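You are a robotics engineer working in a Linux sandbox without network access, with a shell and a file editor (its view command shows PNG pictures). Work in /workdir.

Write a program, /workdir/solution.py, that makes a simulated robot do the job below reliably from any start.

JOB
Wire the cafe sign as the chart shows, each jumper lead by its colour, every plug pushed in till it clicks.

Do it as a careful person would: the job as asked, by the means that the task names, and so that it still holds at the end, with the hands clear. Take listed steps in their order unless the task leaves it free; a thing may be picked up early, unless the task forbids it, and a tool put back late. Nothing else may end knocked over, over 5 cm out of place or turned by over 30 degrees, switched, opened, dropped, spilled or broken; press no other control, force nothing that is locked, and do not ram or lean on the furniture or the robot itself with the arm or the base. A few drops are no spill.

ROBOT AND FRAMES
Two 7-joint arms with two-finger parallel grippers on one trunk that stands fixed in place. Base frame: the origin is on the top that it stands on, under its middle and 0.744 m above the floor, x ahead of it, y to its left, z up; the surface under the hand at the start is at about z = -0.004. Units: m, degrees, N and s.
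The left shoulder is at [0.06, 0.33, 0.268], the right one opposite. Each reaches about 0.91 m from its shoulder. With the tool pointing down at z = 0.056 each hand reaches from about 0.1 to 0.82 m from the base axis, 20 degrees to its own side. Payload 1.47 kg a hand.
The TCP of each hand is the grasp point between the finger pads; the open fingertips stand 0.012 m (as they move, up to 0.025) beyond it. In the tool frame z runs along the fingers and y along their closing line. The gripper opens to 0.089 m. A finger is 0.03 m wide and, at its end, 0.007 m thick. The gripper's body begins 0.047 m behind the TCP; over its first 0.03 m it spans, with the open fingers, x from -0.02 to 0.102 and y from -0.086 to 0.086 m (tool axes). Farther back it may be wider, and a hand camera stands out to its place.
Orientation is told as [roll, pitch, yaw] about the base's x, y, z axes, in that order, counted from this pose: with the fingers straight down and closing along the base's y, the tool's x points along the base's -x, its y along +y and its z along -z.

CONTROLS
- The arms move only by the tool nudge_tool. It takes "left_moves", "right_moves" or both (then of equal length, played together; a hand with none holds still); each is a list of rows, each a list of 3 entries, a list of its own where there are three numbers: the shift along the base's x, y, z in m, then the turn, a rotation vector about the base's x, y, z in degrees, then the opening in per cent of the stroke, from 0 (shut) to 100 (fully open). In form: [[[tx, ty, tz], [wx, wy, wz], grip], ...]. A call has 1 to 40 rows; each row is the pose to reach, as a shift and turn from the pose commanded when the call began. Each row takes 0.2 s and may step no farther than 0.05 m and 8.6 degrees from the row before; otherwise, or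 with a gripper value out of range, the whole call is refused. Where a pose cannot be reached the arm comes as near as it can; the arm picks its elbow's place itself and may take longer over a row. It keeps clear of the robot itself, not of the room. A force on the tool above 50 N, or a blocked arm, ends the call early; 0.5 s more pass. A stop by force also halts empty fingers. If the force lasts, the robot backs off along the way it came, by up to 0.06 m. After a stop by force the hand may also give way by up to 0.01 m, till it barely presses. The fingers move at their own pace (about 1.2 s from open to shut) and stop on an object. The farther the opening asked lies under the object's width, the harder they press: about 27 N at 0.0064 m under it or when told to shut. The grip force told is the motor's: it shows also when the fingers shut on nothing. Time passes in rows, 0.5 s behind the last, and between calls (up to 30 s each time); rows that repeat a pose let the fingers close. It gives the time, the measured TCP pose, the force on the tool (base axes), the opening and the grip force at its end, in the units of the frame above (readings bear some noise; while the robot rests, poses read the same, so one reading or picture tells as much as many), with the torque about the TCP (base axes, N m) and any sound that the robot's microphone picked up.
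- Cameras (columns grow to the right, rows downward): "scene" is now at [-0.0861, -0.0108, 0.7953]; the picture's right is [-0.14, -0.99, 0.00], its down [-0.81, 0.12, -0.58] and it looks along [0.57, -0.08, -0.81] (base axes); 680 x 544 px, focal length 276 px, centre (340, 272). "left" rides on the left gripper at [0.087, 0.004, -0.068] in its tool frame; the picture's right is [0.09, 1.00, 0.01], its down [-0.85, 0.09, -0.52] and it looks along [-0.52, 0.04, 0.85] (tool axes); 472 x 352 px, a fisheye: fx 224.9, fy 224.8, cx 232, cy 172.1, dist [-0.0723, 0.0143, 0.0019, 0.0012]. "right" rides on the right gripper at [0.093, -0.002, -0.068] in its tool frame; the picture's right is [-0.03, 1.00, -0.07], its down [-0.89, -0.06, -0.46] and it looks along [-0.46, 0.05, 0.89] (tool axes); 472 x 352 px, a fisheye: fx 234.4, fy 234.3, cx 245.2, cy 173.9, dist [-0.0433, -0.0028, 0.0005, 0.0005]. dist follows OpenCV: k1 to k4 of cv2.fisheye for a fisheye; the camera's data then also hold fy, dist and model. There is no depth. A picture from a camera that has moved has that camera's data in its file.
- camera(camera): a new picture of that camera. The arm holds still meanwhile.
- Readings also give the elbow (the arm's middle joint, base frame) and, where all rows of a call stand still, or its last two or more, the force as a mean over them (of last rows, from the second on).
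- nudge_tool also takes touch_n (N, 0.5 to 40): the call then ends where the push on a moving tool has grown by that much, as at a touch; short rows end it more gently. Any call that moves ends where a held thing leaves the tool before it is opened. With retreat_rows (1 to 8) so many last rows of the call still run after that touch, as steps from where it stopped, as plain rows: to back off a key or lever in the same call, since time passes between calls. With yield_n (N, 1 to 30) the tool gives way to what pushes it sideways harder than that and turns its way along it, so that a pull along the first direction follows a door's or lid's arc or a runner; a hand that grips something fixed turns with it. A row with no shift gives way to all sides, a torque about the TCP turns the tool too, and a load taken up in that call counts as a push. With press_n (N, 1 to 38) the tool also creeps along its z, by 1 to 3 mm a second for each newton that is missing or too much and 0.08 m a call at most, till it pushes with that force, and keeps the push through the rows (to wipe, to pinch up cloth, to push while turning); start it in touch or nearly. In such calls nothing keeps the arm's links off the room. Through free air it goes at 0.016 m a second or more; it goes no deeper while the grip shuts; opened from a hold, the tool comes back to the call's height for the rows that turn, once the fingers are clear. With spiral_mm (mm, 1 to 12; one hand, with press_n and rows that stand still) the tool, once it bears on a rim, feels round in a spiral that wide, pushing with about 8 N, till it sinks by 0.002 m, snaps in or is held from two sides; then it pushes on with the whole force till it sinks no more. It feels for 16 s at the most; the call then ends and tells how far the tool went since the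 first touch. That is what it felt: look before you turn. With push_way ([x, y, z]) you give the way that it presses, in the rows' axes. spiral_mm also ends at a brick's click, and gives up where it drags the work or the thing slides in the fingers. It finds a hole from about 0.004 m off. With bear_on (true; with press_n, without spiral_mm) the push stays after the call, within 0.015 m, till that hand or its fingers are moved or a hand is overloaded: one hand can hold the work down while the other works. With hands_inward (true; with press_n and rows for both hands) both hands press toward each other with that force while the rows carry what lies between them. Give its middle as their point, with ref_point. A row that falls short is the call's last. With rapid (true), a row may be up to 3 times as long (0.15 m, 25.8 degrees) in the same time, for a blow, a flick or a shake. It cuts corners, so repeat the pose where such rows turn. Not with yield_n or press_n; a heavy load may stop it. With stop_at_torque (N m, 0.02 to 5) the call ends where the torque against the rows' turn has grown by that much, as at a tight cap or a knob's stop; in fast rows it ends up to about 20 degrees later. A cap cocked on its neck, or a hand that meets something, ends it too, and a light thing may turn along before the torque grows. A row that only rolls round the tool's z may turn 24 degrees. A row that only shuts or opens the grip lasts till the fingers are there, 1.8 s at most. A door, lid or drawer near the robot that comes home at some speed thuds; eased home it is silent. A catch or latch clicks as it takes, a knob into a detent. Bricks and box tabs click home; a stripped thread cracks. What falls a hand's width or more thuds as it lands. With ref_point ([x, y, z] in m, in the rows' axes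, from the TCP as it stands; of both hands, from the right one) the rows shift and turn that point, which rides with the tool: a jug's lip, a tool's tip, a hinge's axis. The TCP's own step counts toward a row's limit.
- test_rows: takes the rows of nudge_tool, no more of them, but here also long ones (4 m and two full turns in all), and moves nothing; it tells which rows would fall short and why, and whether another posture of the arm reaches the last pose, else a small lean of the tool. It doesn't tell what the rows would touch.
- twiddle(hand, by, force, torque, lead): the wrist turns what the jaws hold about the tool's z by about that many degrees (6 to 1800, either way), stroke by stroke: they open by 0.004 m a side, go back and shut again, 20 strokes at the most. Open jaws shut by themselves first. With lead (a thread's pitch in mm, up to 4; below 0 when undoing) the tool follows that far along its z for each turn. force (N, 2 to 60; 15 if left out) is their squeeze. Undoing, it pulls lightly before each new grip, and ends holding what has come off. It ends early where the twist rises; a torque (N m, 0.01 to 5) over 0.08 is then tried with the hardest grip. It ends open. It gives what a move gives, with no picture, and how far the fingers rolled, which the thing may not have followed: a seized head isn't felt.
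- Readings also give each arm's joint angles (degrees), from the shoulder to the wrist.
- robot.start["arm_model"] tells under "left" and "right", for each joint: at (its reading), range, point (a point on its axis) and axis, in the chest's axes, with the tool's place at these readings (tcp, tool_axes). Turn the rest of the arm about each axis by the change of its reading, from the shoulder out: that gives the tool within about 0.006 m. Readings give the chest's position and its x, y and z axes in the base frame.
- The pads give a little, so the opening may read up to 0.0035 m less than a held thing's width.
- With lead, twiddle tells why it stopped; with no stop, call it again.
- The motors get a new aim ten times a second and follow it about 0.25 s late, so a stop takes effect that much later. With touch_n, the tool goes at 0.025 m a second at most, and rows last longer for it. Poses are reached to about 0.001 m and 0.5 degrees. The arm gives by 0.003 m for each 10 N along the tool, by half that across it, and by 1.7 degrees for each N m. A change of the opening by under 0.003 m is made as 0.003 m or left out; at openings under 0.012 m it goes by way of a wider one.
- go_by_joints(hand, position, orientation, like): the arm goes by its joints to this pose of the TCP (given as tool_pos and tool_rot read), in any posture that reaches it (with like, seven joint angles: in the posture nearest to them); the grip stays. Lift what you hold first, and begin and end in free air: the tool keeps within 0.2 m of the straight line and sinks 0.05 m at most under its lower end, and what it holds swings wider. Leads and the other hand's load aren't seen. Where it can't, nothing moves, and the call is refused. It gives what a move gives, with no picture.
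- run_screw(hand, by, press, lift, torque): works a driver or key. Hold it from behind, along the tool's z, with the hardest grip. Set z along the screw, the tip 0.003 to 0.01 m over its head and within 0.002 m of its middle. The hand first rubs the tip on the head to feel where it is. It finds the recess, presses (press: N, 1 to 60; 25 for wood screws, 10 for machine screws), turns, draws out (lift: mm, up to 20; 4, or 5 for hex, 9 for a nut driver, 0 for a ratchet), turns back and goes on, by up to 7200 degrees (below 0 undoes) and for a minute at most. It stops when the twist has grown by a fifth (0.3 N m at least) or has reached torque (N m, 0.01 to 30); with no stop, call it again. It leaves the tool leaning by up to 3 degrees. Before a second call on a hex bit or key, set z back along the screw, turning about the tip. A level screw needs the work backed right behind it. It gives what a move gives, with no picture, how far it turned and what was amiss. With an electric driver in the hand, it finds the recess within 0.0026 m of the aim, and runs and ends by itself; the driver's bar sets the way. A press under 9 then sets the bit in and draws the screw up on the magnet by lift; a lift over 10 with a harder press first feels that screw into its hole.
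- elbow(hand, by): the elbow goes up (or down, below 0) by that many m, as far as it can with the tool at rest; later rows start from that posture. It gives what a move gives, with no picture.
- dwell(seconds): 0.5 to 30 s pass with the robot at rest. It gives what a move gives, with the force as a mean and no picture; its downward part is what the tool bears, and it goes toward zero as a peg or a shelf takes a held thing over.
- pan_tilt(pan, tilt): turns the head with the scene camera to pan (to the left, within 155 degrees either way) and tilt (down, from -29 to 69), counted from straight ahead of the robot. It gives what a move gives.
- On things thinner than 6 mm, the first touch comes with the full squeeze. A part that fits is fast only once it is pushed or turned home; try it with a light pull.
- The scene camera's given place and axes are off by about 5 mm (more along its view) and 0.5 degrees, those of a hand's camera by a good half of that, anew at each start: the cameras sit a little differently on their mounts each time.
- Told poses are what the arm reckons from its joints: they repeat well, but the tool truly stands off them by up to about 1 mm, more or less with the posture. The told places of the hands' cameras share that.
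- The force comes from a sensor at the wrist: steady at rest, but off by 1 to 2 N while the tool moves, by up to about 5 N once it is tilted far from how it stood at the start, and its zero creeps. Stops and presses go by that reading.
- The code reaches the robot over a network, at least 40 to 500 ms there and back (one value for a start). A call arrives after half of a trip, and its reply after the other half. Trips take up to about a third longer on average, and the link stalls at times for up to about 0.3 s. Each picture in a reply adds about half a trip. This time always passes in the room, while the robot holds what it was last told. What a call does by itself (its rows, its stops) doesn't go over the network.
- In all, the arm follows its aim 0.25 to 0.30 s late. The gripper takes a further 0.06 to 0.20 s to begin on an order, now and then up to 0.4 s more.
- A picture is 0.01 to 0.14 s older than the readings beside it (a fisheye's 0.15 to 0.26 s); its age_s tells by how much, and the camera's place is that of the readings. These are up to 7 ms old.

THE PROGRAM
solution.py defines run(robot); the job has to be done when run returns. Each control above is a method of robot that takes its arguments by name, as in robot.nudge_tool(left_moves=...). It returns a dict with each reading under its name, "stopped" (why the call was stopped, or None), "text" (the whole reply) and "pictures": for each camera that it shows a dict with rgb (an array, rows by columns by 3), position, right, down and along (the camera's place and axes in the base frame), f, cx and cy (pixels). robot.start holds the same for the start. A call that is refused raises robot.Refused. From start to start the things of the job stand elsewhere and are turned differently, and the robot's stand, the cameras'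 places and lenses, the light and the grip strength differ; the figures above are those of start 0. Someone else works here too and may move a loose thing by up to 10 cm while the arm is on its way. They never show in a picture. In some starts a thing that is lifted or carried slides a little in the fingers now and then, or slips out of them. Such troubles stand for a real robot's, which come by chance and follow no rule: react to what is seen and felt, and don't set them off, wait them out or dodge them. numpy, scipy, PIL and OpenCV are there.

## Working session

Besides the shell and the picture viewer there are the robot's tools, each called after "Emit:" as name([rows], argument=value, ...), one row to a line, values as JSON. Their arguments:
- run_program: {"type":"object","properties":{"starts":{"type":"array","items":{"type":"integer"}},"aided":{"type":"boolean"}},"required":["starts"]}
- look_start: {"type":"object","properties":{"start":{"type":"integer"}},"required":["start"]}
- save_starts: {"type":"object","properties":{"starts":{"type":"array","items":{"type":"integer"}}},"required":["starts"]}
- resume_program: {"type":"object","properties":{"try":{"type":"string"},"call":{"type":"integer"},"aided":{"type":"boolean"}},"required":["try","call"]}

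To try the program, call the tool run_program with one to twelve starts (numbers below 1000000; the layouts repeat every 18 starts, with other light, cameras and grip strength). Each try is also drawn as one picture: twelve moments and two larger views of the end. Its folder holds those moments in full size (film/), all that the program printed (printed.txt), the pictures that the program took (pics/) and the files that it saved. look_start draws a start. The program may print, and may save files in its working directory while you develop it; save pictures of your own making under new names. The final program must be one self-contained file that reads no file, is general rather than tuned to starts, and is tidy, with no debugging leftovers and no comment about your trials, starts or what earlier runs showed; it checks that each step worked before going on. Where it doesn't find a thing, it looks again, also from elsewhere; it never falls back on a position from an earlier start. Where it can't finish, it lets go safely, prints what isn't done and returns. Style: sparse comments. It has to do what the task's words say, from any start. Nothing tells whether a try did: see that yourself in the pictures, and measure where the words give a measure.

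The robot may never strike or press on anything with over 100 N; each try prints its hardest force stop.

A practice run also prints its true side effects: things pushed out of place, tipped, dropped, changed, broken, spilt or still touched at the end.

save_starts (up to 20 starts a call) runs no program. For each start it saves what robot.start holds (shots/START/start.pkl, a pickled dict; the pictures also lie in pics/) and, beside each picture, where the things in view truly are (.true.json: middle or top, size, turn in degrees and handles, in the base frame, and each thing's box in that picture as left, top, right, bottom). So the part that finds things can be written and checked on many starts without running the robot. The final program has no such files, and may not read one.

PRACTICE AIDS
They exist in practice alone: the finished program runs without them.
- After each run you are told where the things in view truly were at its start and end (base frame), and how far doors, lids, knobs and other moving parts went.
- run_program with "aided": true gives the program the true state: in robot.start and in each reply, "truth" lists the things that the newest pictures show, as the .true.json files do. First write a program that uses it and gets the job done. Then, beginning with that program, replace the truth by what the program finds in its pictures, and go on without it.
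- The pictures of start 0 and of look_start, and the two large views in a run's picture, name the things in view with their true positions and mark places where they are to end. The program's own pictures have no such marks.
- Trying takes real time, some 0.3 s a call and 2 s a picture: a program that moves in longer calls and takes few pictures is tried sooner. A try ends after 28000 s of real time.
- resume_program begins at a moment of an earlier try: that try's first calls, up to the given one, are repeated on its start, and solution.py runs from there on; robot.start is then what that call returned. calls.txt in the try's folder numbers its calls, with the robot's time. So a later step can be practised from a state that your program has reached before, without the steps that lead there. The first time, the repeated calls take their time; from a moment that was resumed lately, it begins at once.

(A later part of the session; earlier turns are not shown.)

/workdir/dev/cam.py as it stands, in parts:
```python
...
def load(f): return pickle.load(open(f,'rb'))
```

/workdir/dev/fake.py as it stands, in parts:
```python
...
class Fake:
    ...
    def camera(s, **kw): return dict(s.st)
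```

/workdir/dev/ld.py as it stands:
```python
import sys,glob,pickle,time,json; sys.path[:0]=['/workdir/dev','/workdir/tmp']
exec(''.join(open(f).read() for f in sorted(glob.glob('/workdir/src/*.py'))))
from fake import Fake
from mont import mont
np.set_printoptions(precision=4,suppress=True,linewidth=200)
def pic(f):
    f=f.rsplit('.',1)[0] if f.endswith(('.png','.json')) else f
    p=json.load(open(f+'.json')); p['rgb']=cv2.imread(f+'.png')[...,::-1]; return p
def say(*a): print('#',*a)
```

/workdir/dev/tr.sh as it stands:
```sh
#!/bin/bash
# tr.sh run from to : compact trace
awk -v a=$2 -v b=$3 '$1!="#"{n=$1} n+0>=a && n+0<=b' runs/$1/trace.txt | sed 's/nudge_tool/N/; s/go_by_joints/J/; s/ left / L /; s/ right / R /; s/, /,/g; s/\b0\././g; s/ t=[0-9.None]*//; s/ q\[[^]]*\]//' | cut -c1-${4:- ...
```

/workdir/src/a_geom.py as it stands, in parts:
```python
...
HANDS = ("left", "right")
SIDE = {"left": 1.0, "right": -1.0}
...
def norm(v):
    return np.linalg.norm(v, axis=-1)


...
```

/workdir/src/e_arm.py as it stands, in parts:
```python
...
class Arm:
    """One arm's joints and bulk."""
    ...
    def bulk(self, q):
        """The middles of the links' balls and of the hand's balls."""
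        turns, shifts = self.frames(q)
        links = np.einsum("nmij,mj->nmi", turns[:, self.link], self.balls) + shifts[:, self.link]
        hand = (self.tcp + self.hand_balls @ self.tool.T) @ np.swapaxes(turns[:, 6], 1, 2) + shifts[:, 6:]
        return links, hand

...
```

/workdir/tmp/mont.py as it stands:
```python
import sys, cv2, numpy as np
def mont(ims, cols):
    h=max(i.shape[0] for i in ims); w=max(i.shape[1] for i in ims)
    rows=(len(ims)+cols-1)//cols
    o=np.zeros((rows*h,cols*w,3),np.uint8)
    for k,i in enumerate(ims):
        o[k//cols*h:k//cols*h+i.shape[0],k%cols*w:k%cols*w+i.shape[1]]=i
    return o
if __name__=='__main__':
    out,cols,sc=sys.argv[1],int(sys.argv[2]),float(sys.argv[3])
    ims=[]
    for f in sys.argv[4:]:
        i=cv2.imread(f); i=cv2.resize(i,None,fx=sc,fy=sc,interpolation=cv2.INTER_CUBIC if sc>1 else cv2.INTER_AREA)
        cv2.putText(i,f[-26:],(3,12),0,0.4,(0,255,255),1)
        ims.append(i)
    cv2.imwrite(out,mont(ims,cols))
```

Emit:
run_program(starts=[1,2,3,4,5,7,8,10,11,12], aided=true)

```text
start 1: the program ran to its end; ended at 872 s after 528 calls; force stops 0; side effects: none; picture: runs/014_start1/film.png
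truly, at the start (base frame, m): red jumper lead middle [0.465, -0.393, -0.001]; red jumper plug middle [0.588, -0.348, 0.003], turned 124.0 degrees; red jumper plug middle [0.341, -0.408, 0.003], turned 112.0 degrees; yellow jumper lead middle [0.422, 0.359, -0.001]; yellow jumper plug middle [0.546, 0.371, 0.003], turned 85.0 degrees; yellow jumper plug middle [0.305, 0.38, 0.003], turned 71.0 degrees; green jumper lead middle [0.5, -0.428, -0.001]; green jumper plug middle [0.613, -0.413, 0.003], turned 91.0 degrees; green jumper plug middle [0.39, -0.46, 0.003], turned 106.0 degrees; blue jumper lead middle [0.404, 0.274, -0.001]; blue jumper plug middle [0.531, 0.29, 0.003], turned 111.0 degrees; blue jumper plug middle [0.29, 0.276, 0.003], turned 123.0 degrees; white jumper lead middle [0.462, -0.312, -0.001]; white jumper plug middle [0.583, -0.296, 0.003], turned 72.0 degrees; white jumper plug middle [0.341, -0.342, 0.003], turned 98.0 degrees; black parts tray middle [0.464, -0.385, -0.001], turned 100.0 degrees
truly, at the end (base frame, m): red jumper lead middle [0.569, -0.117, 0.11]; red jumper plug middle [0.564, -0.086, 0.052], turned 150.0 degrees; red jumper plug middle [0.548, -0.17, 0.053], turned 179.0 degrees; yellow jumper lead middle [0.511, -0.112, 0.098]; yellow jumper plug middle [0.47, -0.168, 0.053], turned -135.0 degrees; yellow jumper plug middle [0.559, -0.04, 0.052], turned -30.0 degrees; green jumper lead middle [0.512, -0.035, 0.108]; green jumper plug middle [0.555, -0.001, 0.053], turned 105.0 degrees; green jumper plug middle [0.46, -0.081, 0.052], turned 135.0 degrees; blue jumper lead middle [0.487, -0.008, 0.098]; blue jumper plug middle [0.551, 0.037, 0.052], turned 150.0 degrees; blue jumper plug middle [0.451, 0.007, 0.052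], turned 31.0 degrees; white jumper lead middle [0.489, 0.067, 0.114]; white jumper plug middle [0.441, 0.095, 0.052], turned -137.0 degrees; white jumper plug middle [0.547, 0.076, 0.052], turned 45.0 degrees; black parts tray middle [0.464, -0.385, -0.001], turned 100.0 degrees

start 2: the program ran to its end; ended at 706 s after 445 calls; force stops 0; side effects: none; picture: runs/014_start2/film.png
truly, at the start (base frame, m): red jumper lead middle [0.459, -0.293, 0.005]; red jumper plug middle [0.55, -0.365, 0.007], turned 39.0 degrees; red jumper plug middle [0.333, -0.286, 0.008], turned 109.0 degrees; yellow jumper lead middle [0.459, 0.406, 0.004]; yellow jumper plug middle [0.581, 0.378, 0.007], turned 101.0 degrees; yellow jumper plug middle [0.344, 0.463, 0.007], turned 69.0 degrees; green jumper lead middle [0.431, -0.374, 0.004]; green jumper plug middle [0.552, -0.405, 0.007], turned 79.0 degrees; green jumper plug middle [0.305, -0.353, 0.007], turned 83.0 degrees; blue jumper lead middle [0.447, 0.307, 0.004]; blue jumper plug middle [0.57, 0.33, 0.007], turned 117.0 degrees; blue jumper plug middle [0.319, 0.285, 0.007], turned 106.0 degrees; white jumper lead middle [0.44, -0.278, 0.005]; white jumper plug middle [0.567, -0.262, 0.008], turned 119.0 degrees; white jumper plug middle [0.328, -0.232, 0.008], turned 42.0 degrees; wiring chart middle [0.19, 0.038, 0.13], turned 89.0 degrees
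truly, at the end (base frame, m): red jumper lead middle [0.514, -0.027, 0.096]; red jumper plug middle [0.533, -0.015, 0.057], turned 16.0 degrees; red jumper plug middle [0.509, -0.095, 0.057], turned 123.0 degrees; yellow jumper lead middle [0.486, -0.031, 0.109]; yellow jumper plug middle [0.533, 0.031, 0.056], turned 150.0 degrees; yellow jumper plug middle [0.431, -0.086, 0.057], turned 135.0 degrees; green jumper lead middle [0.482, 0.052, 0.115]; green jumper plug middle [0.533, 0.07, 0.057], turned 163.0 degrees; green jumper plug middle [0.431, 0.001, 0.057], turned 179.0 degrees; blue jumper lead middle [0.435, 0.115, 0.071]; blue jumper plug middle [0.532, 0.108, 0.057], turned 135.0 degrees; blue jumper plug middle [0.316, 0.132, 0.02], turned 70.0 degrees; white jumper lead middle [0.44, -0.276, 0.004]; white jumper plug middle [0.567, -0.262, 0.007], turned 116.0 degrees; white jumper plug middle [0.329, -0.232, 0.008], turned 44.0 degrees; cafe sign board middle [0.46, 0.045, 0.02], turned 90.0 degrees
 Trouble("no way to the plug")
<run_path>.Trouble: no way to the plug

start 3: the program ran to its end; ended at 526 s after 338 calls; force stops 0; side effects: none; picture: runs/014_start3/film.png
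truly, at the start (base frame, m): red jumper lead middle [0.461, -0.445, 0.003]; red jumper plug middle [0.588, -0.454, 0.007], turned 101.0 degrees; red jumper plug middle [0.362, -0.378, 0.007], turned 40.0 degrees; yellow jumper lead middle [0.471, 0.395, 0.003]; yellow jumper plug middle [0.576, 0.399, 0.007], turned 49.0 degrees; yellow jumper plug middle [0.374, 0.316, 0.007], turned 131.0 degrees; green jumper lead middle [0.467, -0.47, 0.003]; green jumper plug middle [0.594, -0.493, 0.007], turned 81.0 degrees; green jumper plug middle [0.342, -0.468, 0.007], turned 115.0 degrees; blue jumper lead middle [0.464, 0.282, 0.003]; blue jumper plug middle [0.587, 0.329, 0.007], turned 126.0 degrees; blue jumper plug middle [0.337, 0.282, 0.007], turned 87.0 degrees; white jumper lead middle [0.463, -0.352, 0.003]; white jumper plug middle [0.581, -0.387, 0.007], turned 70.0 degrees; white jumper plug middle [0.335, -0.353, 0.007], turned 100.0 degrees; cafe sign board middle [0.494, -0.016, 0.02], turned 89.0 degrees
truly, at the end (base frame, m): red jumper lead middle [0.555, -0.106, 0.103]; red jumper plug middle [0.551, -0.175, 0.056], turned -44.0 degrees; red jumper plug middle [0.575, -0.094, 0.057], turned -162.0 degrees; yellow jumper lead middle [0.523, -0.122, 0.113]; yellow jumper plug middle [0.473, -0.167, 0.057], turned -42.0 degrees; yellow jumper plug middle [0.574, -0.049, 0.057], turned -28.0 degrees; green jumper lead middle [0.458, 0.01, 0.072]; green jumper plug middle [0.472, -0.078, 0.057], turned 2.0 degrees; green jumper plug middle [0.416, 0.123, 0.05], turned 44.0 degrees; blue jumper lead middle [0.464, 0.282, 0.003]; blue jumper plug middle [0.587, 0.329, 0.007], turned 126.0 degrees; blue jumper plug middle [0.337, 0.282, 0.007],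 turned 87.0 degrees; white jumper lead middle [0.463, -0.352, 0.003]; white jumper plug middle [0.581, -0.387, 0.007], turned 70.0 degrees; white jumper plug middle [0.335, -0.353, 0.007], turned 100.0 degrees; cafe sign board middle [0.501, -0.034, 0.02], turned 91.0 degrees
(colour)
    ^^^^^
ValueError: too many values to unpack (expected 1)

start 4: the program ran to its end; ended at 122 s after 83 calls; force stops 0; side effects: the hand isn't clear of jumper white a; picture: runs/014_start4/film.png
truly, at the start (base frame, m): red jumper lead middle [0.385, -0.349, 0.001]; red jumper plug middle [0.5, -0.381, 0.004], turned 62.0 degrees; red jumper plug middle [0.258, -0.374, 0.004], turned 116.0 degrees; yellow jumper lead middle [0.467, 0.395, 0.001]; yellow jumper plug middle [0.586, 0.368, 0.004], turned 89.0 degrees; yellow jumper plug middle [0.347, 0.43, 0.004], turned 76.0 degrees; green jumper lead middle [0.38, -0.403, 0.001]; green jumper plug middle [0.499, -0.426, 0.004], turned 67.0 degrees; green jumper plug middle [0.254, -0.403, 0.004], turned 88.0 degrees; blue jumper lead middle [0.457, 0.272, 0.001]; blue jumper plug middle [0.575, 0.232, 0.004], turned 71.0 degrees; blue jumper plug middle [0.359, 0.336, 0.004], turned 42.0 degrees; white jumper lead middle [0.402, -0.297, 0.001]; white jumper plug middle [0.496, -0.356, 0.004], turned 39.0 degrees; white jumper plug middle [0.279, -0.32, 0.004], turned 115.0 degrees; wiring chart middle [0.192, 0.027, 0.127], turned 78.0 degrees
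truly, at the end (base frame, m): red jumper lead middle [0.385, -0.349, 0.001]; red jumper plug middle [0.5, -0.382, 0.004], turned 62.0 degrees; red jumper plug middle [0.258, -0.374, 0.004], turned 116.0 degrees; yellow jumper lead middle [0.467, 0.395, 0.001]; yellow jumper plug middle [0.586, 0.368, 0.004], turned 89.0 degrees; yellow jumper plug middle [0.347, 0.43, 0.004], turned 76.0 degrees; green jumper lead middle [0.38, -0.403, 0.001]; green jumper plug middle [0.499, -0.426, 0.004], turned 67.0 degrees; green jumper plug middle [0.254, -0.403, 0.004], turned 88.0 degrees; blue jumper lead middle [0.457, 0.272, 0.001]; blue jumper plug middle [0.575, 0.232, 0.004], turned 71.0 degrees; blue jumper plug middle [0.359, 0.336, 0.004], turned 42.0 degrees; white jumper lead middle [0.402, -0.298, 0.001]; white jumper plug middle [0.495, -0.359, 0.004], turned 38.0 degrees; white jumper plug middle [0.278, -0.32, 0.004], turned 116.0 degrees; black parts tray middle [0.392, -0.35, 0.001], turned 83.0 degrees
ers missed the plug")
<run_path>.Trouble: the fingers missed the plug

start 5: the program ran to its end; ended at 196 s after 132 calls; force stops 0; side effects: the hand isn't clear of jumper red a; picture: runs/014_start5/film.png
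truly, at the start (base frame, m): red jumper lead middle [0.379, -0.396, 0.006]; red jumper plug middle [0.507, -0.405, 0.009], turned 82.0 degrees; red jumper plug middle [0.259, -0.416, 0.009], turned 135.0 degrees; yellow jumper lead middle [0.463, 0.362, 0.005]; yellow jumper plug middle [0.578, 0.33, 0.009], turned 68.0 degrees; yellow jumper plug middle [0.358, 0.303, 0.009], turned 153.0 degrees; green jumper lead middle [0.391, -0.496, 0.005]; green jumper plug middle [0.507, -0.458, 0.009], turned 104.0 degrees; green jumper plug middle [0.283, -0.524, 0.009], turned 130.0 degrees; blue jumper lead middle [0.467, 0.243, 0.005]; blue jumper plug middle [0.589, 0.262, 0.009], turned 93.0 degrees; blue jumper plug middle [0.352, 0.251, 0.009], turned 59.0 degrees; white jumper lead middle [0.389, -0.367, 0.005]; white jumper plug middle [0.511, -0.378, 0.009], turned 74.0 degrees; white jumper plug middle [0.264, -0.383, 0.009], turned 99.0 degrees; wiring chart middle [0.19, -0.031, 0.131], turned 86.0 degrees
truly, at the end (base frame, m): red jumper lead middle [0.508, -0.051, 0.072]; red jumper plug middle [0.405, 0.013, 0.053], turned -138.0 degrees; yellow jumper lead middle [0.463, 0.362, 0.005]; yellow jumper plug middle [0.578, 0.33, 0.009], turned 68.0 degrees; yellow jumper plug middle [0.358, 0.303, 0.009], turned 153.0 degrees; green jumper lead middle [0.391, -0.496, 0.005]; green jumper plug middle [0.507, -0.458, 0.009], turned 104.0 degrees; blue jumper lead middle [0.467, 0.243, 0.005]; blue jumper plug middle [0.589, 0.262, 0.009], turned 93.0 degrees; blue jumper plug middle [0.352, 0.251, 0.009], turned 59.0 degrees; white jumper lead middle [0.389, -0.367, 0.005]; white jumper plug middle [0.511, -0.378, 0.009], turned 74.0 degrees; white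 jumper plug middle [0.263, -0.383, 0.009], turned 99.0 degrees; cafe sign board middle [0.458, -0.058, 0.023], turned 89.0 degrees; wiring chart middle [0.19, -0.031, 0.131], turned 86.0 degrees; beige parts tray middle [0.456, 0.319, 0.006], turned 96.0 degrees
ers missed the plug")
<run_path>.Trouble: the fingers missed the plug

start 7: the program ran to its end; ended at 403 s after 262 calls; force stops 0; side effects: none; picture: runs/014_start7/film.png
truly, at the start (base frame, m): red jumper lead middle [0.434, -0.425, 0.003]; red jumper plug middle [0.558, -0.433, 0.006], turned 83.0 degrees; red jumper plug middle [0.316, -0.4, 0.006], turned 68.0 degrees; yellow jumper lead middle [0.457, 0.382, 0.003]; yellow jumper plug middle [0.533, 0.349, 0.006], turned 28.0 degrees; yellow jumper plug middle [0.351, 0.327, 0.006], turned 126.0 degrees; green jumper lead middle [0.409, -0.476, 0.003]; green jumper plug middle [0.531, -0.487, 0.006], turned 76.0 degrees; green jumper plug middle [0.29, -0.459, 0.006], turned 58.0 degrees; blue jumper lead middle [0.419, 0.257, 0.003]; blue jumper plug middle [0.531, 0.314, 0.006], turned 137.0 degrees; blue jumper plug middle [0.316, 0.282, 0.006], turned 31.0 degrees; white jumper lead middle [0.414, -0.36, 0.003]; white jumper plug middle [0.534, -0.318, 0.006], turned 126.0 degrees; white jumper plug middle [0.295, -0.349, 0.006], turned 86.0 degrees; black parts tray middle [0.432, -0.415, 0.003], turned 95.0 degrees
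truly, at the end (base frame, m): red jumper lead middle [0.49, -0.113, 0.11]; red jumper plug middle [0.51, -0.086, 0.053], turned 30.0 degrees; red jumper plug middle [0.477, -0.159, 0.054], turned 46.0 degrees; yellow jumper lead middle [0.466, -0.099, 0.106]; yellow jumper plug middle [0.516, -0.043, 0.053], turned -165.0 degrees; yellow jumper plug middle [0.405, -0.14, 0.054], turned 135.0 degrees; green jumper lead middle [0.409, -0.476, 0.003]; green jumper plug middle [0.531, -0.487, 0.006], turned 76.0 degrees; green jumper plug middle [0.29, -0.459, 0.006], turned 58.0 degrees; blue jumper lead middle [0.419, 0.257, 0.003]; blue jumper plug middle [0.531, 0.314, 0.006], turned 137.0 degrees; blue jumper plug middle [0.316, 0.282, 0.006], turned 31.0 degrees; white jumper lead middle [0.414, -0.36, 0.003]; white jumper plug middle [0.534, -0.318, 0.006], turned 126.0 degrees; white jumper plug middle [0.295, -0.349, 0.006], turned 86.0 degrees; black parts tray middle [0.432, -0.415, 0.003], turned 95.0 degrees
arm on something outside); the commanded pose is now the measured one

start 8: the program ran to its end; ended at 255 s after 174 calls; force stops 0; side effects: none; picture: runs/014_start8/film.png
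truly, at the start (base frame, m): red jumper lead middle [0.432, -0.318, 0.004]; red jumper plug middle [0.54, -0.26, 0.007], turned 108.0 degrees; red jumper plug middle [0.324, -0.379, 0.007], turned 115.0 degrees; yellow jumper lead middle [0.33, 0.456, 0.004]; yellow jumper plug middle [0.438, 0.476, 0.007], turned 77.0 degrees; yellow jumper plug middle [0.22, 0.404, 0.007], turned 112.0 degrees; green jumper lead middle [0.459, -0.335, 0.004]; green jumper plug middle [0.569, -0.323, 0.007], turned 81.0 degrees; green jumper plug middle [0.363, -0.412, 0.007], turned 138.0 degrees; blue jumper lead middle [0.352, 0.354, 0.004]; blue jumper plug middle [0.472, 0.37, 0.007], turned 109.0 degrees; blue jumper plug middle [0.229, 0.353, 0.007], turned 85.0 degrees; white jumper lead middle [0.455, -0.231, 0.004]; white jumper plug middle [0.574, -0.228, 0.007], turned 79.0 degrees; white jumper plug middle [0.334, -0.246, 0.007], turned 82.0 degrees; cafe sign board middle [0.447, 0.097, 0.02], turned 100.0 degrees
truly, at the end (base frame, m): red jumper lead middle [0.517, 0.035, 0.11]; red jumper plug middle [0.518, -0.034, 0.057], turned -45.0 degrees; yellow jumper lead middle [0.33, 0.456, 0.004]; yellow jumper plug middle [0.438, 0.476, 0.007], turned 77.0 degrees; yellow jumper plug middle [0.22, 0.404, 0.007], turned 112.0 degrees; green jumper lead middle [0.459, -0.336, 0.004]; green jumper plug middle [0.569, -0.323, 0.007], turned 83.0 degrees; green jumper plug middle [0.362, -0.413, 0.007], turned 137.0 degrees; blue jumper lead middle [0.352, 0.354, 0.004]; blue jumper plug middle [0.472, 0.37, 0.007], turned 109.0 degrees; blue jumper plug middle [0.229, 0.353, 0.007], turned 85.0 degrees; white jumper lead middle [0.455, -0.231, 0.004]; white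 jumper plug middle [0.574, -0.228, 0.007], turned 79.0 degrees; white jumper plug middle [0.334, -0.246, 0.007], turned 82.0 degrees; beige parts tray middle [0.328, 0.434, 0.004], turned 96.0 degrees; black parts tray middle [0.451, -0.298, 0.004], turned 104.0 degrees
inds no free way")
<run_path>.Trouble: the left arm finds no free way

start 10: the program ran to its end; ended at 421 s after 264 calls; force stops 0; side effects: none; picture: runs/014_start10/film.png
truly, at the start (base frame, m): red jumper lead middle [0.447, -0.387, -0.002]; red jumper plug middle [0.568, -0.371, 0.002], turned 93.0 degrees; red jumper plug middle [0.354, -0.358, 0.002], turned 27.0 degrees; yellow jumper lead middle [0.451, 0.363, -0.002]; yellow jumper plug middle [0.562, 0.425, 0.002], turned 123.0 degrees; yellow jumper plug middle [0.341, 0.318, 0.002], turned 122.0 degrees; green jumper lead middle [0.431, -0.443, -0.002]; green jumper plug middle [0.554, -0.417, 0.002], turned 123.0 degrees; green jumper plug middle [0.32, -0.408, 0.002], turned 72.0 degrees; blue jumper lead middle [0.453, 0.274, -0.002]; blue jumper plug middle [0.563, 0.336, 0.002], turned 140.0 degrees; blue jumper plug middle [0.332, 0.275, 0.002], turned 81.0 degrees; white jumper lead middle [0.425, -0.3, -0.002]; white jumper plug middle [0.55, -0.293, 0.002], turned 98.0 degrees; white jumper plug middle [0.309, -0.277, 0.002], turned 87.0 degrees; black parts tray middle [0.436, -0.364, -0.002], turned 89.0 degrees
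truly, at the end (base frame, m): red jumper lead middle [0.547, -0.107, 0.1]; red jumper plug middle [0.565, -0.09, 0.051], turned 15.0 degrees; red jumper plug middle [0.539, -0.171, 0.051], turned 60.0 degrees; yellow jumper lead middle [0.51, -0.107, 0.098]; yellow jumper plug middle [0.46, -0.16, 0.052], turned -150.0 degrees; yellow jumper plug middle [0.566, -0.044, 0.051], turned -30.0 degrees; green jumper lead middle [0.431, -0.443, -0.002]; green jumper plug middle [0.554, -0.417, 0.002], turned 123.0 degrees; green jumper plug middle [0.32, -0.408, 0.002], turned 72.0 degrees; blue jumper lead middle [0.453, 0.274, -0.002]; blue jumper plug middle [0.563, 0.336, 0.002], turned 140.0 degrees; blue jumper plug middle [0.332, 0.275, 0.002], turned 81.0 degrees; white jumper lead middle [0.425, -0.3, -0.002]; white jumper plug middle [0.55, -0.293, 0.002], turned 98.0 degrees; white jumper plug middle [0.309, -0.277, 0.002], turned 87.0 degrees; black parts tray middle [0.436, -0.364, -0.002], turned 89.0 degrees
arm on something outside); the commanded pose is now the measured one

start 11: the program ran to its end; ended at 376 s after 234 calls; force stops 0; side effects: jumper yellow a is still touched; picture: runs/014_start11/film.png
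truly, at the start (base frame, m): red jumper lead middle [0.49, -0.346, -0.003]; red jumper plug middle [0.609, -0.314, 0.001], turned 87.0 degrees; red jumper plug middle [0.37, -0.377, 0.001], turned 97.0 degrees; yellow jumper lead middle [0.411, 0.432, -0.002]; yellow jumper plug middle [0.521, 0.447, 0.002], turned 49.0 degrees; yellow jumper plug middle [0.302, 0.363, 0.001], turned 124.0 degrees; green jumper lead middle [0.489, -0.423, -0.003]; green jumper plug middle [0.617, -0.405, 0.001], turned 101.0 degrees; green jumper plug middle [0.366, -0.412, 0.001], turned 70.0 degrees; blue jumper lead middle [0.44, 0.351, -0.003]; blue jumper plug middle [0.56, 0.38, 0.001], turned 122.0 degrees; blue jumper plug middle [0.314, 0.315, 0.001], turned 111.0 degrees; white jumper lead middle [0.491, -0.279, -0.002]; white jumper plug middle [0.614, -0.277, 0.001], turned 68.0 degrees; white jumper plug middle [0.369, -0.294, 0.001], turned 111.0 degrees; black parts tray middle [0.486, -0.351, -0.002], turned 94.0 degrees
truly, at the end (base frame, m): red jumper lead middle [0.521, -0.086, 0.113]; red jumper plug middle [0.524, -0.148, 0.051], turned 30.0 degrees; red jumper plug middle [0.538, -0.063, 0.051], turned 30.0 degrees; yellow jumper lead middle [0.454, -0.071, 0.065]; yellow jumper plug middle [0.4, 0.044, 0.047], turned 163.0 degrees; yellow jumper plug middle [0.444, -0.148, 0.051], turned 135.0 degrees; green jumper lead middle [0.489, -0.423, -0.003]; green jumper plug middle [0.617, -0.405, 0.001], turned 101.0 degrees; green jumper plug middle [0.366, -0.412, 0.001], turned 70.0 degrees; blue jumper lead middle [0.44, 0.351, -0.003]; blue jumper plug middle [0.56, 0.38, 0.001], turned 122.0 degrees; blue jumper plug middle [0.314, 0.315, 0.001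], turned 111.0 degrees; white jumper lead middle [0.491, -0.279, -0.002]; white jumper plug middle [0.614, -0.277, 0.001], turned 68.0 degrees; white jumper plug middle [0.369, -0.294, 0.001], turned 111.0 degrees; cafe sign board middle [0.457, -0.012, 0.014], turned 97.0 degrees
ers missed the plug")
<run_path>.Trouble: the fingers missed the plug

start 12: the program ran to its end; ended at 511 s after 338 calls; force stops 0; side effects: none; picture: runs/014_start12/film.png
truly, at the start (base frame, m): red jumper lead middle [0.482, -0.393, 0.003]; red jumper plug middle [0.605, -0.411, 0.007], turned 70.0 degrees; red jumper plug middle [0.355, -0.392, 0.007], turned 89.0 degrees; yellow jumper lead middle [0.446, 0.348, 0.003]; yellow jumper plug middle [0.568, 0.378, 0.007], turned 104.0 degrees; yellow jumper plug middle [0.332, 0.364, 0.007], turned 64.0 degrees; green jumper lead middle [0.513, -0.455, 0.003]; green jumper plug middle [0.626, -0.435, 0.007], turned 75.0 degrees; green jumper plug middle [0.399, -0.498, 0.007], turned 101.0 degrees; blue jumper lead middle [0.442, 0.272, 0.003]; blue jumper plug middle [0.568, 0.286, 0.007], turned 95.0 degrees; blue jumper plug middle [0.324, 0.289, 0.007], turned 61.0 degrees; white jumper lead middle [0.476, -0.319, 0.003]; white jumper plug middle [0.601, -0.329, 0.007], turned 82.0 degrees; white jumper plug middle [0.366, -0.366, 0.007], turned 150.0 degrees; black parts tray middle [0.478, -0.407, 0.004], turned 97.0 degrees
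truly, at the end (base frame, m): red jumper lead middle [0.521, -0.138, 0.11]; red jumper plug middle [0.533, -0.112, 0.053], turned 30.0 degrees; red jumper plug middle [0.517, -0.19, 0.054], turned 61.0 degrees; yellow jumper lead middle [0.488, -0.143, 0.101]; yellow jumper plug middle [0.443, -0.189, 0.053], turned -120.0 degrees; yellow jumper plug middle [0.528, -0.069, 0.053], turned -31.0 degrees; green jumper lead middle [0.495, -0.109, 0.102]; green jumper plug middle [0.524, -0.032, 0.054], turned -151.0 degrees; green jumper plug middle [0.435, -0.113, 0.059], turned 66.0 degrees; blue jumper lead middle [0.442, 0.272, 0.003]; blue jumper plug middle [0.568, 0.286, 0.007], turned 95.0 degrees; blue jumper plug middle [0.324, 0.289, 0.007], turned 61.0 degrees; white jumper lead middle [0.476, -0.319, 0.003]; white jumper plug middle [0.601, -0.329, 0.007], turned 82.0 degrees; white jumper plug middle [0.366, -0.366, 0.007], turned 150.0 degrees; cafe sign board middle [0.458, -0.062, 0.019], turned 96.0 degrees
in plug_in
    raise Trouble("no click")
<run_path>.Trouble: no click
```

```bash
cd /workdir; cat > dev/moves.py <<'E'
import pickle,sys,numpy as np
for r in sys.argv[1:]:
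    log=pickle.load(open(f'runs/{r}/log.pkl','rb')); last={}
    for n,name,kw,rep in log:
        if isinstance(rep,str): continue
        for t in rep.get('truth') or []:
            if 'jumper' in t['name']: continue
            c=np.array(t['centre'])
            if t['name'] in last and np.linalg.norm(c-last[t['name']][1])>0.0015: print(r,t['name'],last[t['name']][0],'->',n,last[t['name']][1],c,t.get('yaw'))
            last[t['name']]=(n,c)
E
python3 dev/moves.py $(cd runs; ls -d 014_*); grep -H MOVED runs/014_*/trace.txt; for r in 1 2 3 4 5 7 8 10 11 12; do echo "== $r"; grep "# held\|# peck\|# push" runs/014_start$r/trace.txt | sed 's/# //; s/, /,/g; s/\b0\././g; s/held //; s/force//; s/peck [A-Z0-9 ]* \(True\|False\) \[[^]]*\] \[[^]]*\]/\1/' | awk '/^push/{printf "%s %s %s ", $2,$4,$5; next} /^(True|False)/{print $2; next} {printf "%s %s %s | ", $1,$2,$3}' ; done
```

```text
014_start3 cafe sign board 332 -> 333 [ 0.494 -0.016  0.02 ] [ 0.501 -0.034  0.02 ] 91.0
== 1
[.0,.3,.0] .0 .0129 | [.1,.1,.0] 1.2 .0129 | snap 14.5 [.6,.8,14.5] [.1,.2,-8.4]
[2.1,-.5,1.1] 3.7 .0129 | [1.0,-.8,2.1] 1.3 .0129 | snap 12.3 [1.1,.1,12.3] [-.2,.6,-5.7]
[.0,-.5,.0] 1.1 .0129 | [-.5,-.4,.1] 1.2 .0129 | snap 14.9 [1.2,-1.7,14.9] [.4,.3,-9.1]
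[-.2,.3,-.2] .4 .0129 | [.1,.1,-.6] .7 .0129 | snap 9.6 [.6,.7,9.6] [.6,-.5,-8.2]
[.0,.1,.0] .1 .0129 | [.9,-.2,-.5] 6.1 .0129 | snap 17.1 [-.6,.1,17.1] [1.7,1.1,-8.2]
[1.2,-.4,-.2] .2 .0129 | [1.1,-.4,.5] .9 .0129 | snap 10.3 [1.5,-1.3,10.3] [.2,-.5,-6.4]
[.0,.2,.0] 1.1 .0129 | [-.8,.6,-.3] 1.2 .0129 | snap 12.2 [1.1,-2.4,12.2] [.3,.4,-8.5]
[.0,.4,.0] 1.1 .0129 | [.3,-.6,.1] .8 .0129 | snap 8.4 [-.3,1.3,8.4] [.5,-.9,-8.6]
[.0,.4,.0] .0 .0129 | [.0,-.5,1.0] 3.9 .0129 | snap 9.8 [.4,1.0,9.8] [.8,-.5,-8.2]
[-1.8,-.9,-.9] 2.1 .0137 | [-1.5,-1.1,-1.3] 3.4 .0133 | snap 11.6 [.5,-.3,11.6] [.7,1.5,-10.0]
== 2
[.8,-.3,-.6] 1.0 .0127 | [.7,-.1,-.1] .9 .0123 | snap 9.4 [-.5,.7,9.4] [-1.0,-.1,-7.9]
[.0,.2,.0] .6 .0127 | [.5,-.2,.8] .9 .0127 | snap 8.6 [-.5,.6,8.6] [-.2,-.9,-7.8]
[-.2,-.1,-.3] .6 .0123 | [.3,.1,-.7] 6.0 .0123 | None 6.7 [-.7,1.1,16.0] [-.4,-.3,-.0]
snap 22.4 [-.3,-1.0,22.4] [2.1,1.0,-7.7]
[.0,-.6,.0] 64.0 .0123 | [-.5,-.4,.4] 1.2 .0123 | snap 16.2 [3.3,1.8,16.2] [-.1,-.6,-8.8]
[.1,.1,.1] .3 .0123 | [-.2,.3,.0] 1.2 .0127 | snap 11.5 [.4,1.1,11.5] [-.3,-.4,-8.4]
[.0,-.2,.0] .1 .0123 | [-.1,.5,.1] .3 .0127 | snap 17.8 [1.7,-.3,17.8] [.5,.7,-9.1]
[.8,.3,-.6] .7 .0127 | [1.8,-.4,-.6] 11.0 .0123 | None 6.9 [-1.6,.6,14.7] [.6,-.1,.7]
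None 5.6 [-1.0,.4,13.2] [-.6,-.7,.9]
None 4.2 [-1.2,.5,13.7] [.6,.4,.9]
None 5.6 [-.9,.5,13.1] [-.2,.8,1.0]
None 5.9 [-1.2,-.3,13.1] [2.5,2.1,.7]
snap 24.0 [4.6,-1.2,24.0] [-1.9,-2.1,-11.0]
== 3
[.0,.6,.0] .8 .0127 | [-.1,-1.1,-.5] 1.0 .0127 | snap 14.9 [.5,-.1,14.9] [-.6,1.0,-8.6]
[.2,-.6,.1] 7.0 .0132 | [-.5,-2.6,1.0] 7.1 .0132 | None 12.0 [-.5,-1.5,20.6] [.5,-.6,-.2]
snap 14.2 [.4,-.5,14.2] [-1.6,2.0,-10.1]
[-.1,-1.3,-.1] .4 .0127 | [-1.7,-.2,.6] 1.1 .0127 | snap 16.4 [1.6,-1.8,16.4] [.2,-.7,-9.6]
[-1.2,1.3,.3] 2.1 .0132 | [-2.1,-1.1,1.3] 2.4 .0132 | snap 11.5 [-.2,-.4,11.5] [-2.6,-1.1,-9.0]
[.2,1.9,.2] .0 .0127 | [-1.7,-.3,-.2] .1 .0127 | snap 13.2 [-.6,.2,13.2] [-.5,-.9,-9.8]
== 4
== 5
[.4,.5,.6] .8 .0128 | [-.4,1.1,2.2] .4 .0128 | snap 10.7 [1.1,-1.3,10.7] [2.6,-2.7,-5.8]
== 7
[.1,1.0,.1] .0 .012 | [1.0,.4,-1.0] 5.9 .012 | None 3.8 [-.7,-.3,11.2] [.7,.0,-.6]
snap 18.5 [.7,-1.1,18.5] [-.9,2.4,-8.5]
[.0,-.1,.0] .1 .012 | [.5,-.2,.7] .2 .012 | snap 14.7 [.0,.0,14.7] [.1,-.4,-6.9]
[.0,.2,.0] .1 .012 | [-.2,-.3,-.8] .9 .012 | snap 9.0 [-.2,.2,9.0] [-.3,-.7,-8.1]
[.0,1.0,.0] .1 .012 | [-.4,.0,.1] .8 .012 | snap 15.2 [2.0,1.2,15.2] [-.2,.2,-9.6]
== 8
[.0,-.1,.0] .2 .0126 | [1.2,.0,-.5] 1.0 .0129 | snap 14.4 [.1,-.2,14.4] [-.2,1.7,-8.7]
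[.6,-.6,.6] 1.1 .0129 | [.7,-.2,-.4] 1.0 .0129 | snap 8.2 [1.3,.0,8.2] [-.2,.2,-8.1]
== 10
[.0,.2,.0] .1 .0127 | [.6,-.0,.3] .7 .0127 | snap 18.4 [3.1,4.0,18.4] [.4,-.8,-9.1]
[-.3,-1.0,-.2] 3.3 .0127 | [.0,-.8,-.0] 4.2 .0127 | snap 15.8 [-.7,.3,15.8] [1.8,-.6,-8.6]
[.0,.2,.0] .1 .0127 | [-.3,-.5,.7] 1.1 .0127 | snap 17.5 [1.3,-1.7,17.5] [.3,-.1,-8.6]
[.3,-.1,.3] 1.1 .0127 | [-.2,-.6,1.5] .9 .0127 | snap 15.6 [-.3,.9,15.6] [.3,-.7,-7.9]
== 11
[.0,.8,.0] .1 .0128 | [.2,-1.0,-1.4] .9 .0128 | snap 14.2 [-.3,-.7,14.2] [.5,1.1,-10.6]
[.0,.4,.0] .0 .0128 | [.1,.9,-.2] .3 .0128 | snap 11.4 [1.8,1.1,11.4] [.6,.2,-9.6]
[.3,-.4,.4] .3 .0128 | [.6,.0,-.9] 1.2 .0128 | snap 18.3 [1.7,-2.6,18.3] [.5,-.2,-8.1]
== 12
[.0,-.0,.0] .9 .012 | [-1.0,.0,-.4] 1.0 .012 | snap 8.3 [.1,.1,8.3] [-.1,.0,-10.0]
[.0,-.2,.0] .5 .012 | [-.3,-.2,-.5] 1.0 .012 | snap 8.1 [-.5,-.3,8.1] [.4,-.2,-9.1]
[.0,-.3,.0] .1 .012 | [-.0,-.4,-.7] .9 .012 | snap 10.0 [.4,-1.0,10.0] [.4,.4,-9.9]
[-.2,.2,-.3] .1 .012 | [-.7,.4,-.6] .7 .012 | snap 14.3 [.1,1.3,14.3] [.4,-.4,-10.9]
[.2,.2,.2] .0 .012 | [.5,-.6,.8] .1 .012 | snap 12.9 [-.8,-.8,12.9] [.4,.0,-8.0]
[.0,-.4,.0] .2 .0132 | [.5,1.5,1.0] 9.4 .0123 | None 39.4 [-1.9,-1.4,45.0] [7.9,-.3,-12.0]
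```

```bash
cd /workdir && echo S3; dev/tr.sh 014_start3 325 335 250; echo S7; dev/tr.sh 014_start7 259 262 330 | head -8; echo S10; dev/tr.sh 014_start10 262 264 330 | head -5; echo S12; dev/tr.sh 014_start12 319 338 220 | head -26
```

```text
S3
325 N R  [.4644,-.082,.0832] [-.2,-38.6,90.2] F[-1.1,-.6,9.7] op .0127 g27.8 | [.465,-.059,.064]y0t0 [.412,.138,.05]y52t90
326 N R  [.4643,-.0822,.0829] [-.2,-38.7,90.3] F[-1.6,-.8,12.8] op .0127 g28.0 | [.465,-.059,.064]y0t0 [.412,.138,.05]y52t90
327 N R  [.4634,-.0826,.08] [-.2,-38.6,90.2] F[-.9,-.8,10.1] op .0127 g28.5 | [.464,-.059,.061]y0t0 [.412,.138,.05]y52t90
328 N R  [.4633,-.0827,.0795] [-.4,-38.7,90.3] F[-.6,-.9,12.8] op .0127 g28.3 | [.464,-.06,.06]y0t1 [.412,.138,.05]y52t90
329 N R  [.4632,-.0828,.0784] [-.5,-38.9,90.4] F[-.3,1.0,13.7] op .0127 g28.3 | [.464,-.06,.06]y0t1 [.412,.138,.05]y52t90
330 N R  [.4633,-.0829,.0762] [-.4,-38.8,90.3] F[-.5,.0,13.6] op .0127 g28.3 | [.464,-.06,.057]y0t1 [.412,.139,.05]y52t90 {'heard': 'snap'}
# push snap load 13.2 force [-.6,.2,13.2]
331 N R  [.4634,-.0827,.0764] [-.1,-38.4,90.1] F[1.5,2.9,.4] op .0127 g27.5 | [.464,-.059,.057]y0t0 [.412,.139,.05]y52t90
# peck LETTER A True [.0,.0,.0] [.4,-.0,2.3] [-.5,-.9,-9.8]
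332 N R  [.4634,-.0837,.0765] [-.1,-38.3,90.1] F[.3,.1,.4] op .0267 g0.0 | [.464,-.059,.057]y0t0 [.412,.139,.05]y52t90
333 N R  [.4636,-.1241,.2016] [.3,-37.8,89.6] F[.1,-.2,-.1] op .0267 g0.0 | [.472,-.078,.057]y2t0 [.416,.123,.05]y44t90
334 J R  [.4314,-.0781,.2325] [-26.7,-19.1,160.5] F[.2,-.1,.0] op .0267 g0.1 dq 1.5 | [.472,-.078,.057]y2t0 [.416,.123,.05]y44t90
335 J R  [.4215,-.0599,.2507] [-22.4,7.8,-145.3] F[.0,-.2,.0] op .0267 g0.1 dq 3.8 | [.472,-.078,.057]y2t0 [.416,.123,.05]y44t90
S7
259 J R  [.3426,-.4972,.1932] [-19.9,-2.4,165.3] F[-.1,.0,.4] op .0273 g0.1 dq 3.9 | [.531,-.487,.006]y76t90 [.29,-.459,.006]y58t90
260 J R  [.3229,-.4824,.1915] [-16.6,-12.0,131.2] F[-.2,.0,.3] op .0273 g0.1 dq 2.9 | [.531,-.487,.006]y76t90 [.29,-.459,.006]y58t90
261 J R  [.3048,-.4675,.191] [-9.0,-18.2,95.5] F[-.2,.1,.6] op .0273 g0.0 dq 5.1 | [.531,-.487,.006]y76t90 [.29,-.459,.006]y58t90
262 J R  [.3125,-.4612,.1882] [-5.5,-18.8,83.4] F[-.4,.0,.6] op .0273 g0.1 dq 27.4 | [.531,-.487,.006]y76t90 [.29,-.459,.006]y58t90 {'stopped': 'stopped (right hand): the arm was blocked (upper arm on something outside); the commanded pose is now the measured one','the right upper arm leant on something,up to 82 N': '','hardest 
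# Traceback (most recent call last):
S10
262 camera R 
# found [([.554,-.417,.002],[.067,-.381,-.036],33,.0),([.32,-.408,.002],[-.162,-.377,-.036],162,.0)]
# pick green R [.32,-.408,.002] 162.0 [inf,.35,inf,.1]
263 J R  [.3538,-.506,.1952] [-1.5,28.4,-96.8] F[.0,.6,.0] op .0268 g0.0 dq 2.7 | [.554,-.417,.002]y123t90 [.32,-.408,.002]y72t90
264 J R  [.3154,-.5081,.189] [-.8,41.1,-104.7] F[.0,.7,.0] op .0268 g0.0 dq 8.3 | [.554,-.417,.002]y123t90 [.32,-.408,.002]y72t90 {'stopped': 'stopped (right hand): the arm was blocked (upper arm on something outside); the commanded pose is now the measured one','the right upper arm leant on something,up to 111 N': '','hardest p
S12
319 N R  [.415,-.0933,.0823] [.6,-38.6,-30.2] F[-1.6,-4.5,9.4] op .0123 g27.7 | [.524,-.032,.054]y-150t0 [.436,-.104,.062]y63t8
320 N R  [.4152,-.093,.0822] [.8,-38.6,-30.2] F[-3.4,-3.8,13.7] op .0123 g28.1 | [.524,-.032,.054]y-150t0 [.436,-.104,.062]y63t7
321 N R  [.4154,-.0924,.0821] [.9,-39.0,-30.3] F[-2.8,-5.1,17.8] op .012 g28.2 | [.524,-.032,.054]y-150t0 [.436,-.103,.062]y62t6
322 N R  [.4154,-.0923,.082] [1.0,-39.1,-30.3] F[-3.1,-4.5,19.8] op .012 g28.2 | [.524,-.032,.054]y-150t0 [.436,-.103,.062]y62t6
323 N R  [.4154,-.0922,.0818] [1.2,-39.2,-30.4] F[-3.4,-4.2,23.6] op .012 g27.9 | [.524,-.032,.054]y-150t0 [.436,-.103,.062]y62t6
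324 N R  [.4157,-.0923,.0809] [1.3,-39.5,-30.4] F[-3.0,-4.2,26.9] op .012 g27.5 | [.524,-.032,.054]y-150t0 [.436,-.103,.062]y61t7
325 N R  [.4159,-.0922,.0804] [1.4,-39.7,-30.5] F[-2.3,-4.6,29.2] op .012 g27.7 | [.524,-.032,.054]y-150t0 [.436,-.103,.062]y61t8
326 N R  [.4164,-.0926,.0797] [1.6,-39.7,-30.6] F[-2.1,-3.5,30.5] op .012 g27.6 | [.524,-.032,.054]y-150t0 [.437,-.103,.061]y60t9
327 N R  [.4168,-.0928,.079] [1.6,-39.8,-30.7] F[-2.1,-4.1,32.6] op .012 g27.7 | [.524,-.032,.054]y-151t0 [.437,-.104,.061]y60t10
328 N R  [.417,-.0931,.0783] [1.7,-40.1,-30.8] F[-1.6,-4.9,35.7] op .012 g27.9 | [.524,-.032,.054]y-151t0 [.437,-.104,.061]y60t10
329 N R  [.417,-.0932,.0776] [1.9,-40.1,-30.9] F[-1.5,-4.3,37.3] op .012 g27.5 | [.524,-.032,.054]y-151t0 [.437,-.104,.061]y60t11
330 N R  [.4177,-.0935,.0763] [1.9,-40.2,-30.9] F[-1.5,-5.2,38.8] op .012 g27.8 | [.524,-.032,.054]y-151t0 [.438,-.104,.061]y60t13
331 N R  [.4186,-.0937,.0744] [1.9,-40.2,-30.9] F[-1.0,-5.6,38.9] op .012 g28.0 | [.524,-.032,.054]y-151t0 [.438,-.104,.061]y60t14
332 N R  [.4194,-.0945,.0727] [2.2,-40.1,-31.0] F[-.3,-3.6,38.1] op .012 g27.9 | [.524,-.032,.054]y-151t0 [.439,-.105,.061]y61t18
333 N R  [.4203,-.095,.071] [2.2,-40.0,-31.0] F[-.1,-2.9,37.9] op .012 g28.1 | [.524,-.032,.054]y-151t0 [.44,-.105,.061]y61t20
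334 N R  [.4207,-.095,.07] [1.8,-39.8,-30.6] F[-.7,-3.3,40.3] op .012 g27.8 | [.524,-.032,.054]y-151t0 [.44,-.106,.06]y61t22
335 N R  [.4207,-.095,.07] [1.6,-39.8,-30.5] F[-4.4,-4.9,45.9] op .012 g28.3 | [.524,-.032,.054]y-151t0 [.44,-.106,.06]y61t22
# push None load 39.4 force [-1.9,-1.4,45.0]
336 N R  [.4212,-.0951,.0704] [.3,-38.2,-30.0] F[-2.0,-4.6,3.9] op .012 g27.6 | [.524,-.032,.054]y-151t0 [.441,-.106,.06]y60t23
# peck LETTER A False [.0,.0,.0] [.2,.3,2.6] [7.9,-.3,-12.0]
337 N R  [.4202,-.0948,.0698] [.1,-37.7,-29.9] F[-2.5,-2.5,2.5] op .0269 g0.1 | [.524,-.032,.054]y-151t0 [.438,-.11,.059]y59t30
338 N R  [.3778,-.0733,.1991] [.2,-38.1,-30.1] F[-2.4,-3.5,1.1] op .0269 g0.0 | [.524,-.032,.054]y-151t0 [.435,-.113,.059]y66t33
# Traceback (most recent call last):
```

```bash
cd /workdir && grep "^26[12] " runs/014_start7/trace.txt | sed 's/.* q\[/q[/' | cut -c1-60; grep "^26[34] " runs/014_start10/trace.txt | sed 's/.* q\[/q[/' | cut -c1-60; grep "^264 " runs/014_start10/trace.txt | sed 's/.*stopped.://' ; tail -2 runs/014_start7/calls.txt | cut -c1-400;  tail -1 runs/014_start10/calls.txt | cut -c1-400; ls runs/014_start7/film | tail -3; sed -n 60,115p src/e_arm.py
```

```text
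q[34, -78, -62, 149, -42, 83, 92] dq 5.1 | [0.531, -0.487, 0
q[35, -77, -62, 150, -43, 82, 105] dq 27.4 | [0.531, -0.487,
q[54, -82, -71, 129, -44, 94, -75] dq 2.7 | [0.554, -0.417, 
q[39, -80, -76, 134, -33, 87, -81] dq 8.3 | [0.554, -0.417, 
 'stopped (right hand): the arm was blocked (upper arm on something outside); the commanded pose is now the measured one', 'the right upper arm leant on something, up to 111 N': '', 'hardest press of base, trunk or arm so far': '108 N', 'stops so far': 1, 'stopped (right hand)': 'the arm was blocked (upper arm on something outside); the commanded pose is now the measured one'}
261 400.3 s go_by_joints
262 402.7 s go_by_joints
264 420.5 s go_by_joints
09_264s.png
10_328s.png
11_403s.png
        self.radii = np.concatenate([[r] * n for _, _, _, r, n in capsules])

    def _shape_hand(self):
        camera = self.eye - 0.012 * self.sight[:, 2]
        balls = [(*camera, 0.019), (*(camera + (0.03, 0, -0.125)) / 2, 0.012), (0, 0, -0.145, 0.04),
                 (-0.046, 0, -0.093, 0.018), (-0.046, 0, -0.11, 0.018), (0, 0, -0.005, 0.016)]
        for s in (-1, 1):
            balls += [(0, s * 0.02, -0.08, 0.033), (0, s * 0.015, -0.11, 0.038),
                      (0, s * 0.03, -0.025, 0.018), (0, s * 0.047, -0.05, 0.018)]
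        self.hand_balls, self.hand_radii = np.array(balls)[:, :3], np.array(balls)[:, 3]

    def frames(self, q):
        """Each link's turn and shift from the model's posture, for rows of joint angles."""
        q = np.atleast_2d(q)
        turns, shifts = [np.broadcast_to(np.eye(3), (len(q), 3, 3))], [np.zeros((len(q), 3))]
        for point, axis, angles in zip(self.points, self.axes, (q - self.zero).T):
            turns.append(turns[-1] @ spin(axis, angles))
            shifts.append(shifts[-1] + (turns[-2] - turns[-1]) @ point)
        return np.stack(turns[1:], 1), np.stack(shifts[1:], 1)

    def pose(self, q):
        turns, shifts = self.frames(q)
        return turns[:, 6] @ self.tcp + shifts[:, 6], turns[:, 6] @ self.tool

    def bulk(self, q):
        """The middles of the links' balls and of the hand's balls."""
        turns, shifts = self.frames(q)
        links = np.einsum("nmij,mj->nmi", turns[:, self.link], self.balls) + shifts[:, self.link]
        hand = (self.tcp + self.hand_balls @ self.tool.T) @ np.swapaxes(turns[:, 6], 1, 2) + shifts[:, 6:]
        return links, hand

    def jacobian(self, q):
        turns, shifts = self.frames(q)
        point = turns[:, 6:] @ self.tcp + shifts[:, 6:]
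        axes = np.einsum("nkij,kj->nki", turns, self.axes)
        points = np.einsum("nkij,kj->nki", turns, self.points) + shifts
        return np.swapaxes(np.concatenate([np.cross(axes, point - points), axes], -1), 1, 2)

    def follow(self, q, poses):
        """The joint angles that the least motion from each row of q gives along these poses."""
        trail = []
        for place, axes in poses:
            for _ in range(2):
                here, frame = self.pose(q)
                miss = np.hstack([place - here, turn_vector(axes @ np.swapaxes(frame, 1, 2))])
                j = self.jacobian(q)
                across = np.swapaxes(j, 1, 2)
                q = q + (across @ np.linalg.solve(j @ across + 1e-5 * np.eye(6), miss[..., None]))[..., 0]
            trail.append(q)
        return np.array(trail)

    def agility(self, q):
        """How far rows of joint angles are from a posture in which the tool loses a way to move."""
        j = self.jacobian(q) * np.repeat([1, 0.3], 3)[:, None]
        return np.sqrt(np.abs(np.linalg.eigvalsh(j @ np.swapaxes(j, 1, 2))[:, 0]))
```

```bash
cd /workdir && cat > tmp/t.py <<'E'
exec(open('/workdir/dev/ld.py').read())
for r in sorted(glob.glob('runs/01[34]_*')):
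    n=int(r.split('start')[1]); st=pickle.load(open(f'shots/{n}/start.pkl','rb')); log=pickle.load(open(r+'/log.pkl','rb'))
    out=[]
    for h in HANDS:
        arm=Arm(h,st); q=np.radians([l[3][h+'_joint angles'] for l in log if h+'_joint angles' in l[3]])
        b=arm.bulk(q)[0]; x=(b[...,0]-arm.radii).min(1); y=(SIDE[h]*b[...,1]+arm.radii).max(1); out+=[round(x.min(),3),int(x.argmin())-len(x),round(y.max(),3)]
    print(r,*out)
E
python3 tmp/t.py; python3 tmp/mont.py tmp/a.png 2 1 runs/014_start7/film/11_403s.png runs/014_start10/film/11_*.png
```

```text
runs/013_start0 -0.086 -68 0.667 -0.117 -38 0.727
runs/013_start14 -0.11 -252 0.68 -0.112 -361 0.72
runs/013_start9 -0.125 -104 0.737 -0.1 -44 0.671
runs/014_start1 -0.142 -315 0.689 -0.124 -74 0.835
runs/014_start10 -0.105 -81 0.702 -0.183 -1 0.752
runs/014_start11 -0.119 -53 0.718 -0.096 -202 0.724
runs/014_start12 -0.104 -160 0.751 -0.099 -289 0.77
runs/014_start2 -0.127 -267 0.835 -0.2 -175 0.732
runs/014_start3 -0.101 -133 0.702 -0.203 -236 0.734
runs/014_start4 -0.093 -42 0.667 -0.126 -10 0.735
runs/014_start5 -0.086 -87 0.667 -0.164 -60 0.668
runs/014_start7 -0.104 -91 0.71 -0.199 -2 0.721
runs/014_start8 -0.154 -18 0.684 -0.125 -95 0.682
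```

View /workdir/tmp/a.png

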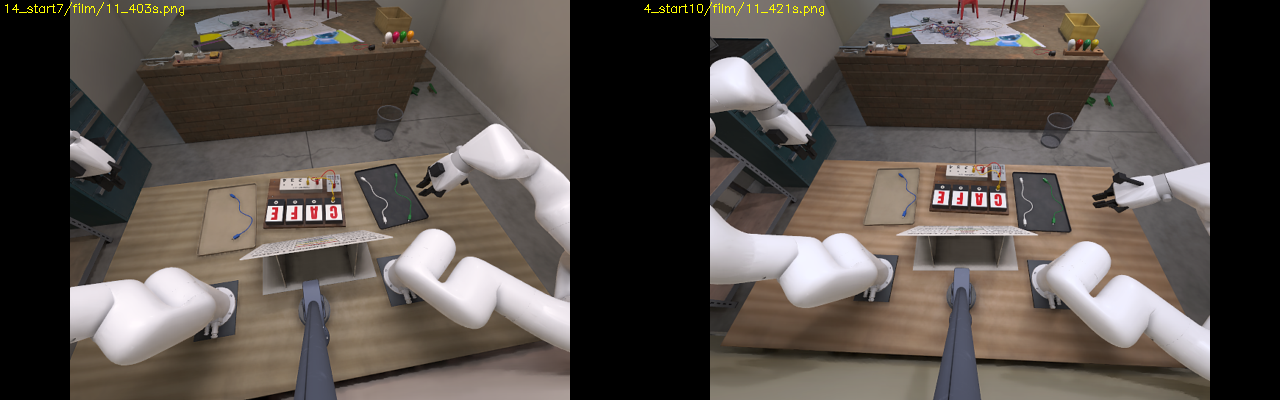

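```bash
cd /workdir && cat > solution.py <<'E'
def run(robot):
    for pan, tilt in ((95, 45), (-95, 45), (150, 69)):
        robot.pan_tilt(pan=pan, tilt=tilt)
        robot.camera(camera="scene")
    raise SystemExit
E
```

```text
(no output)
```

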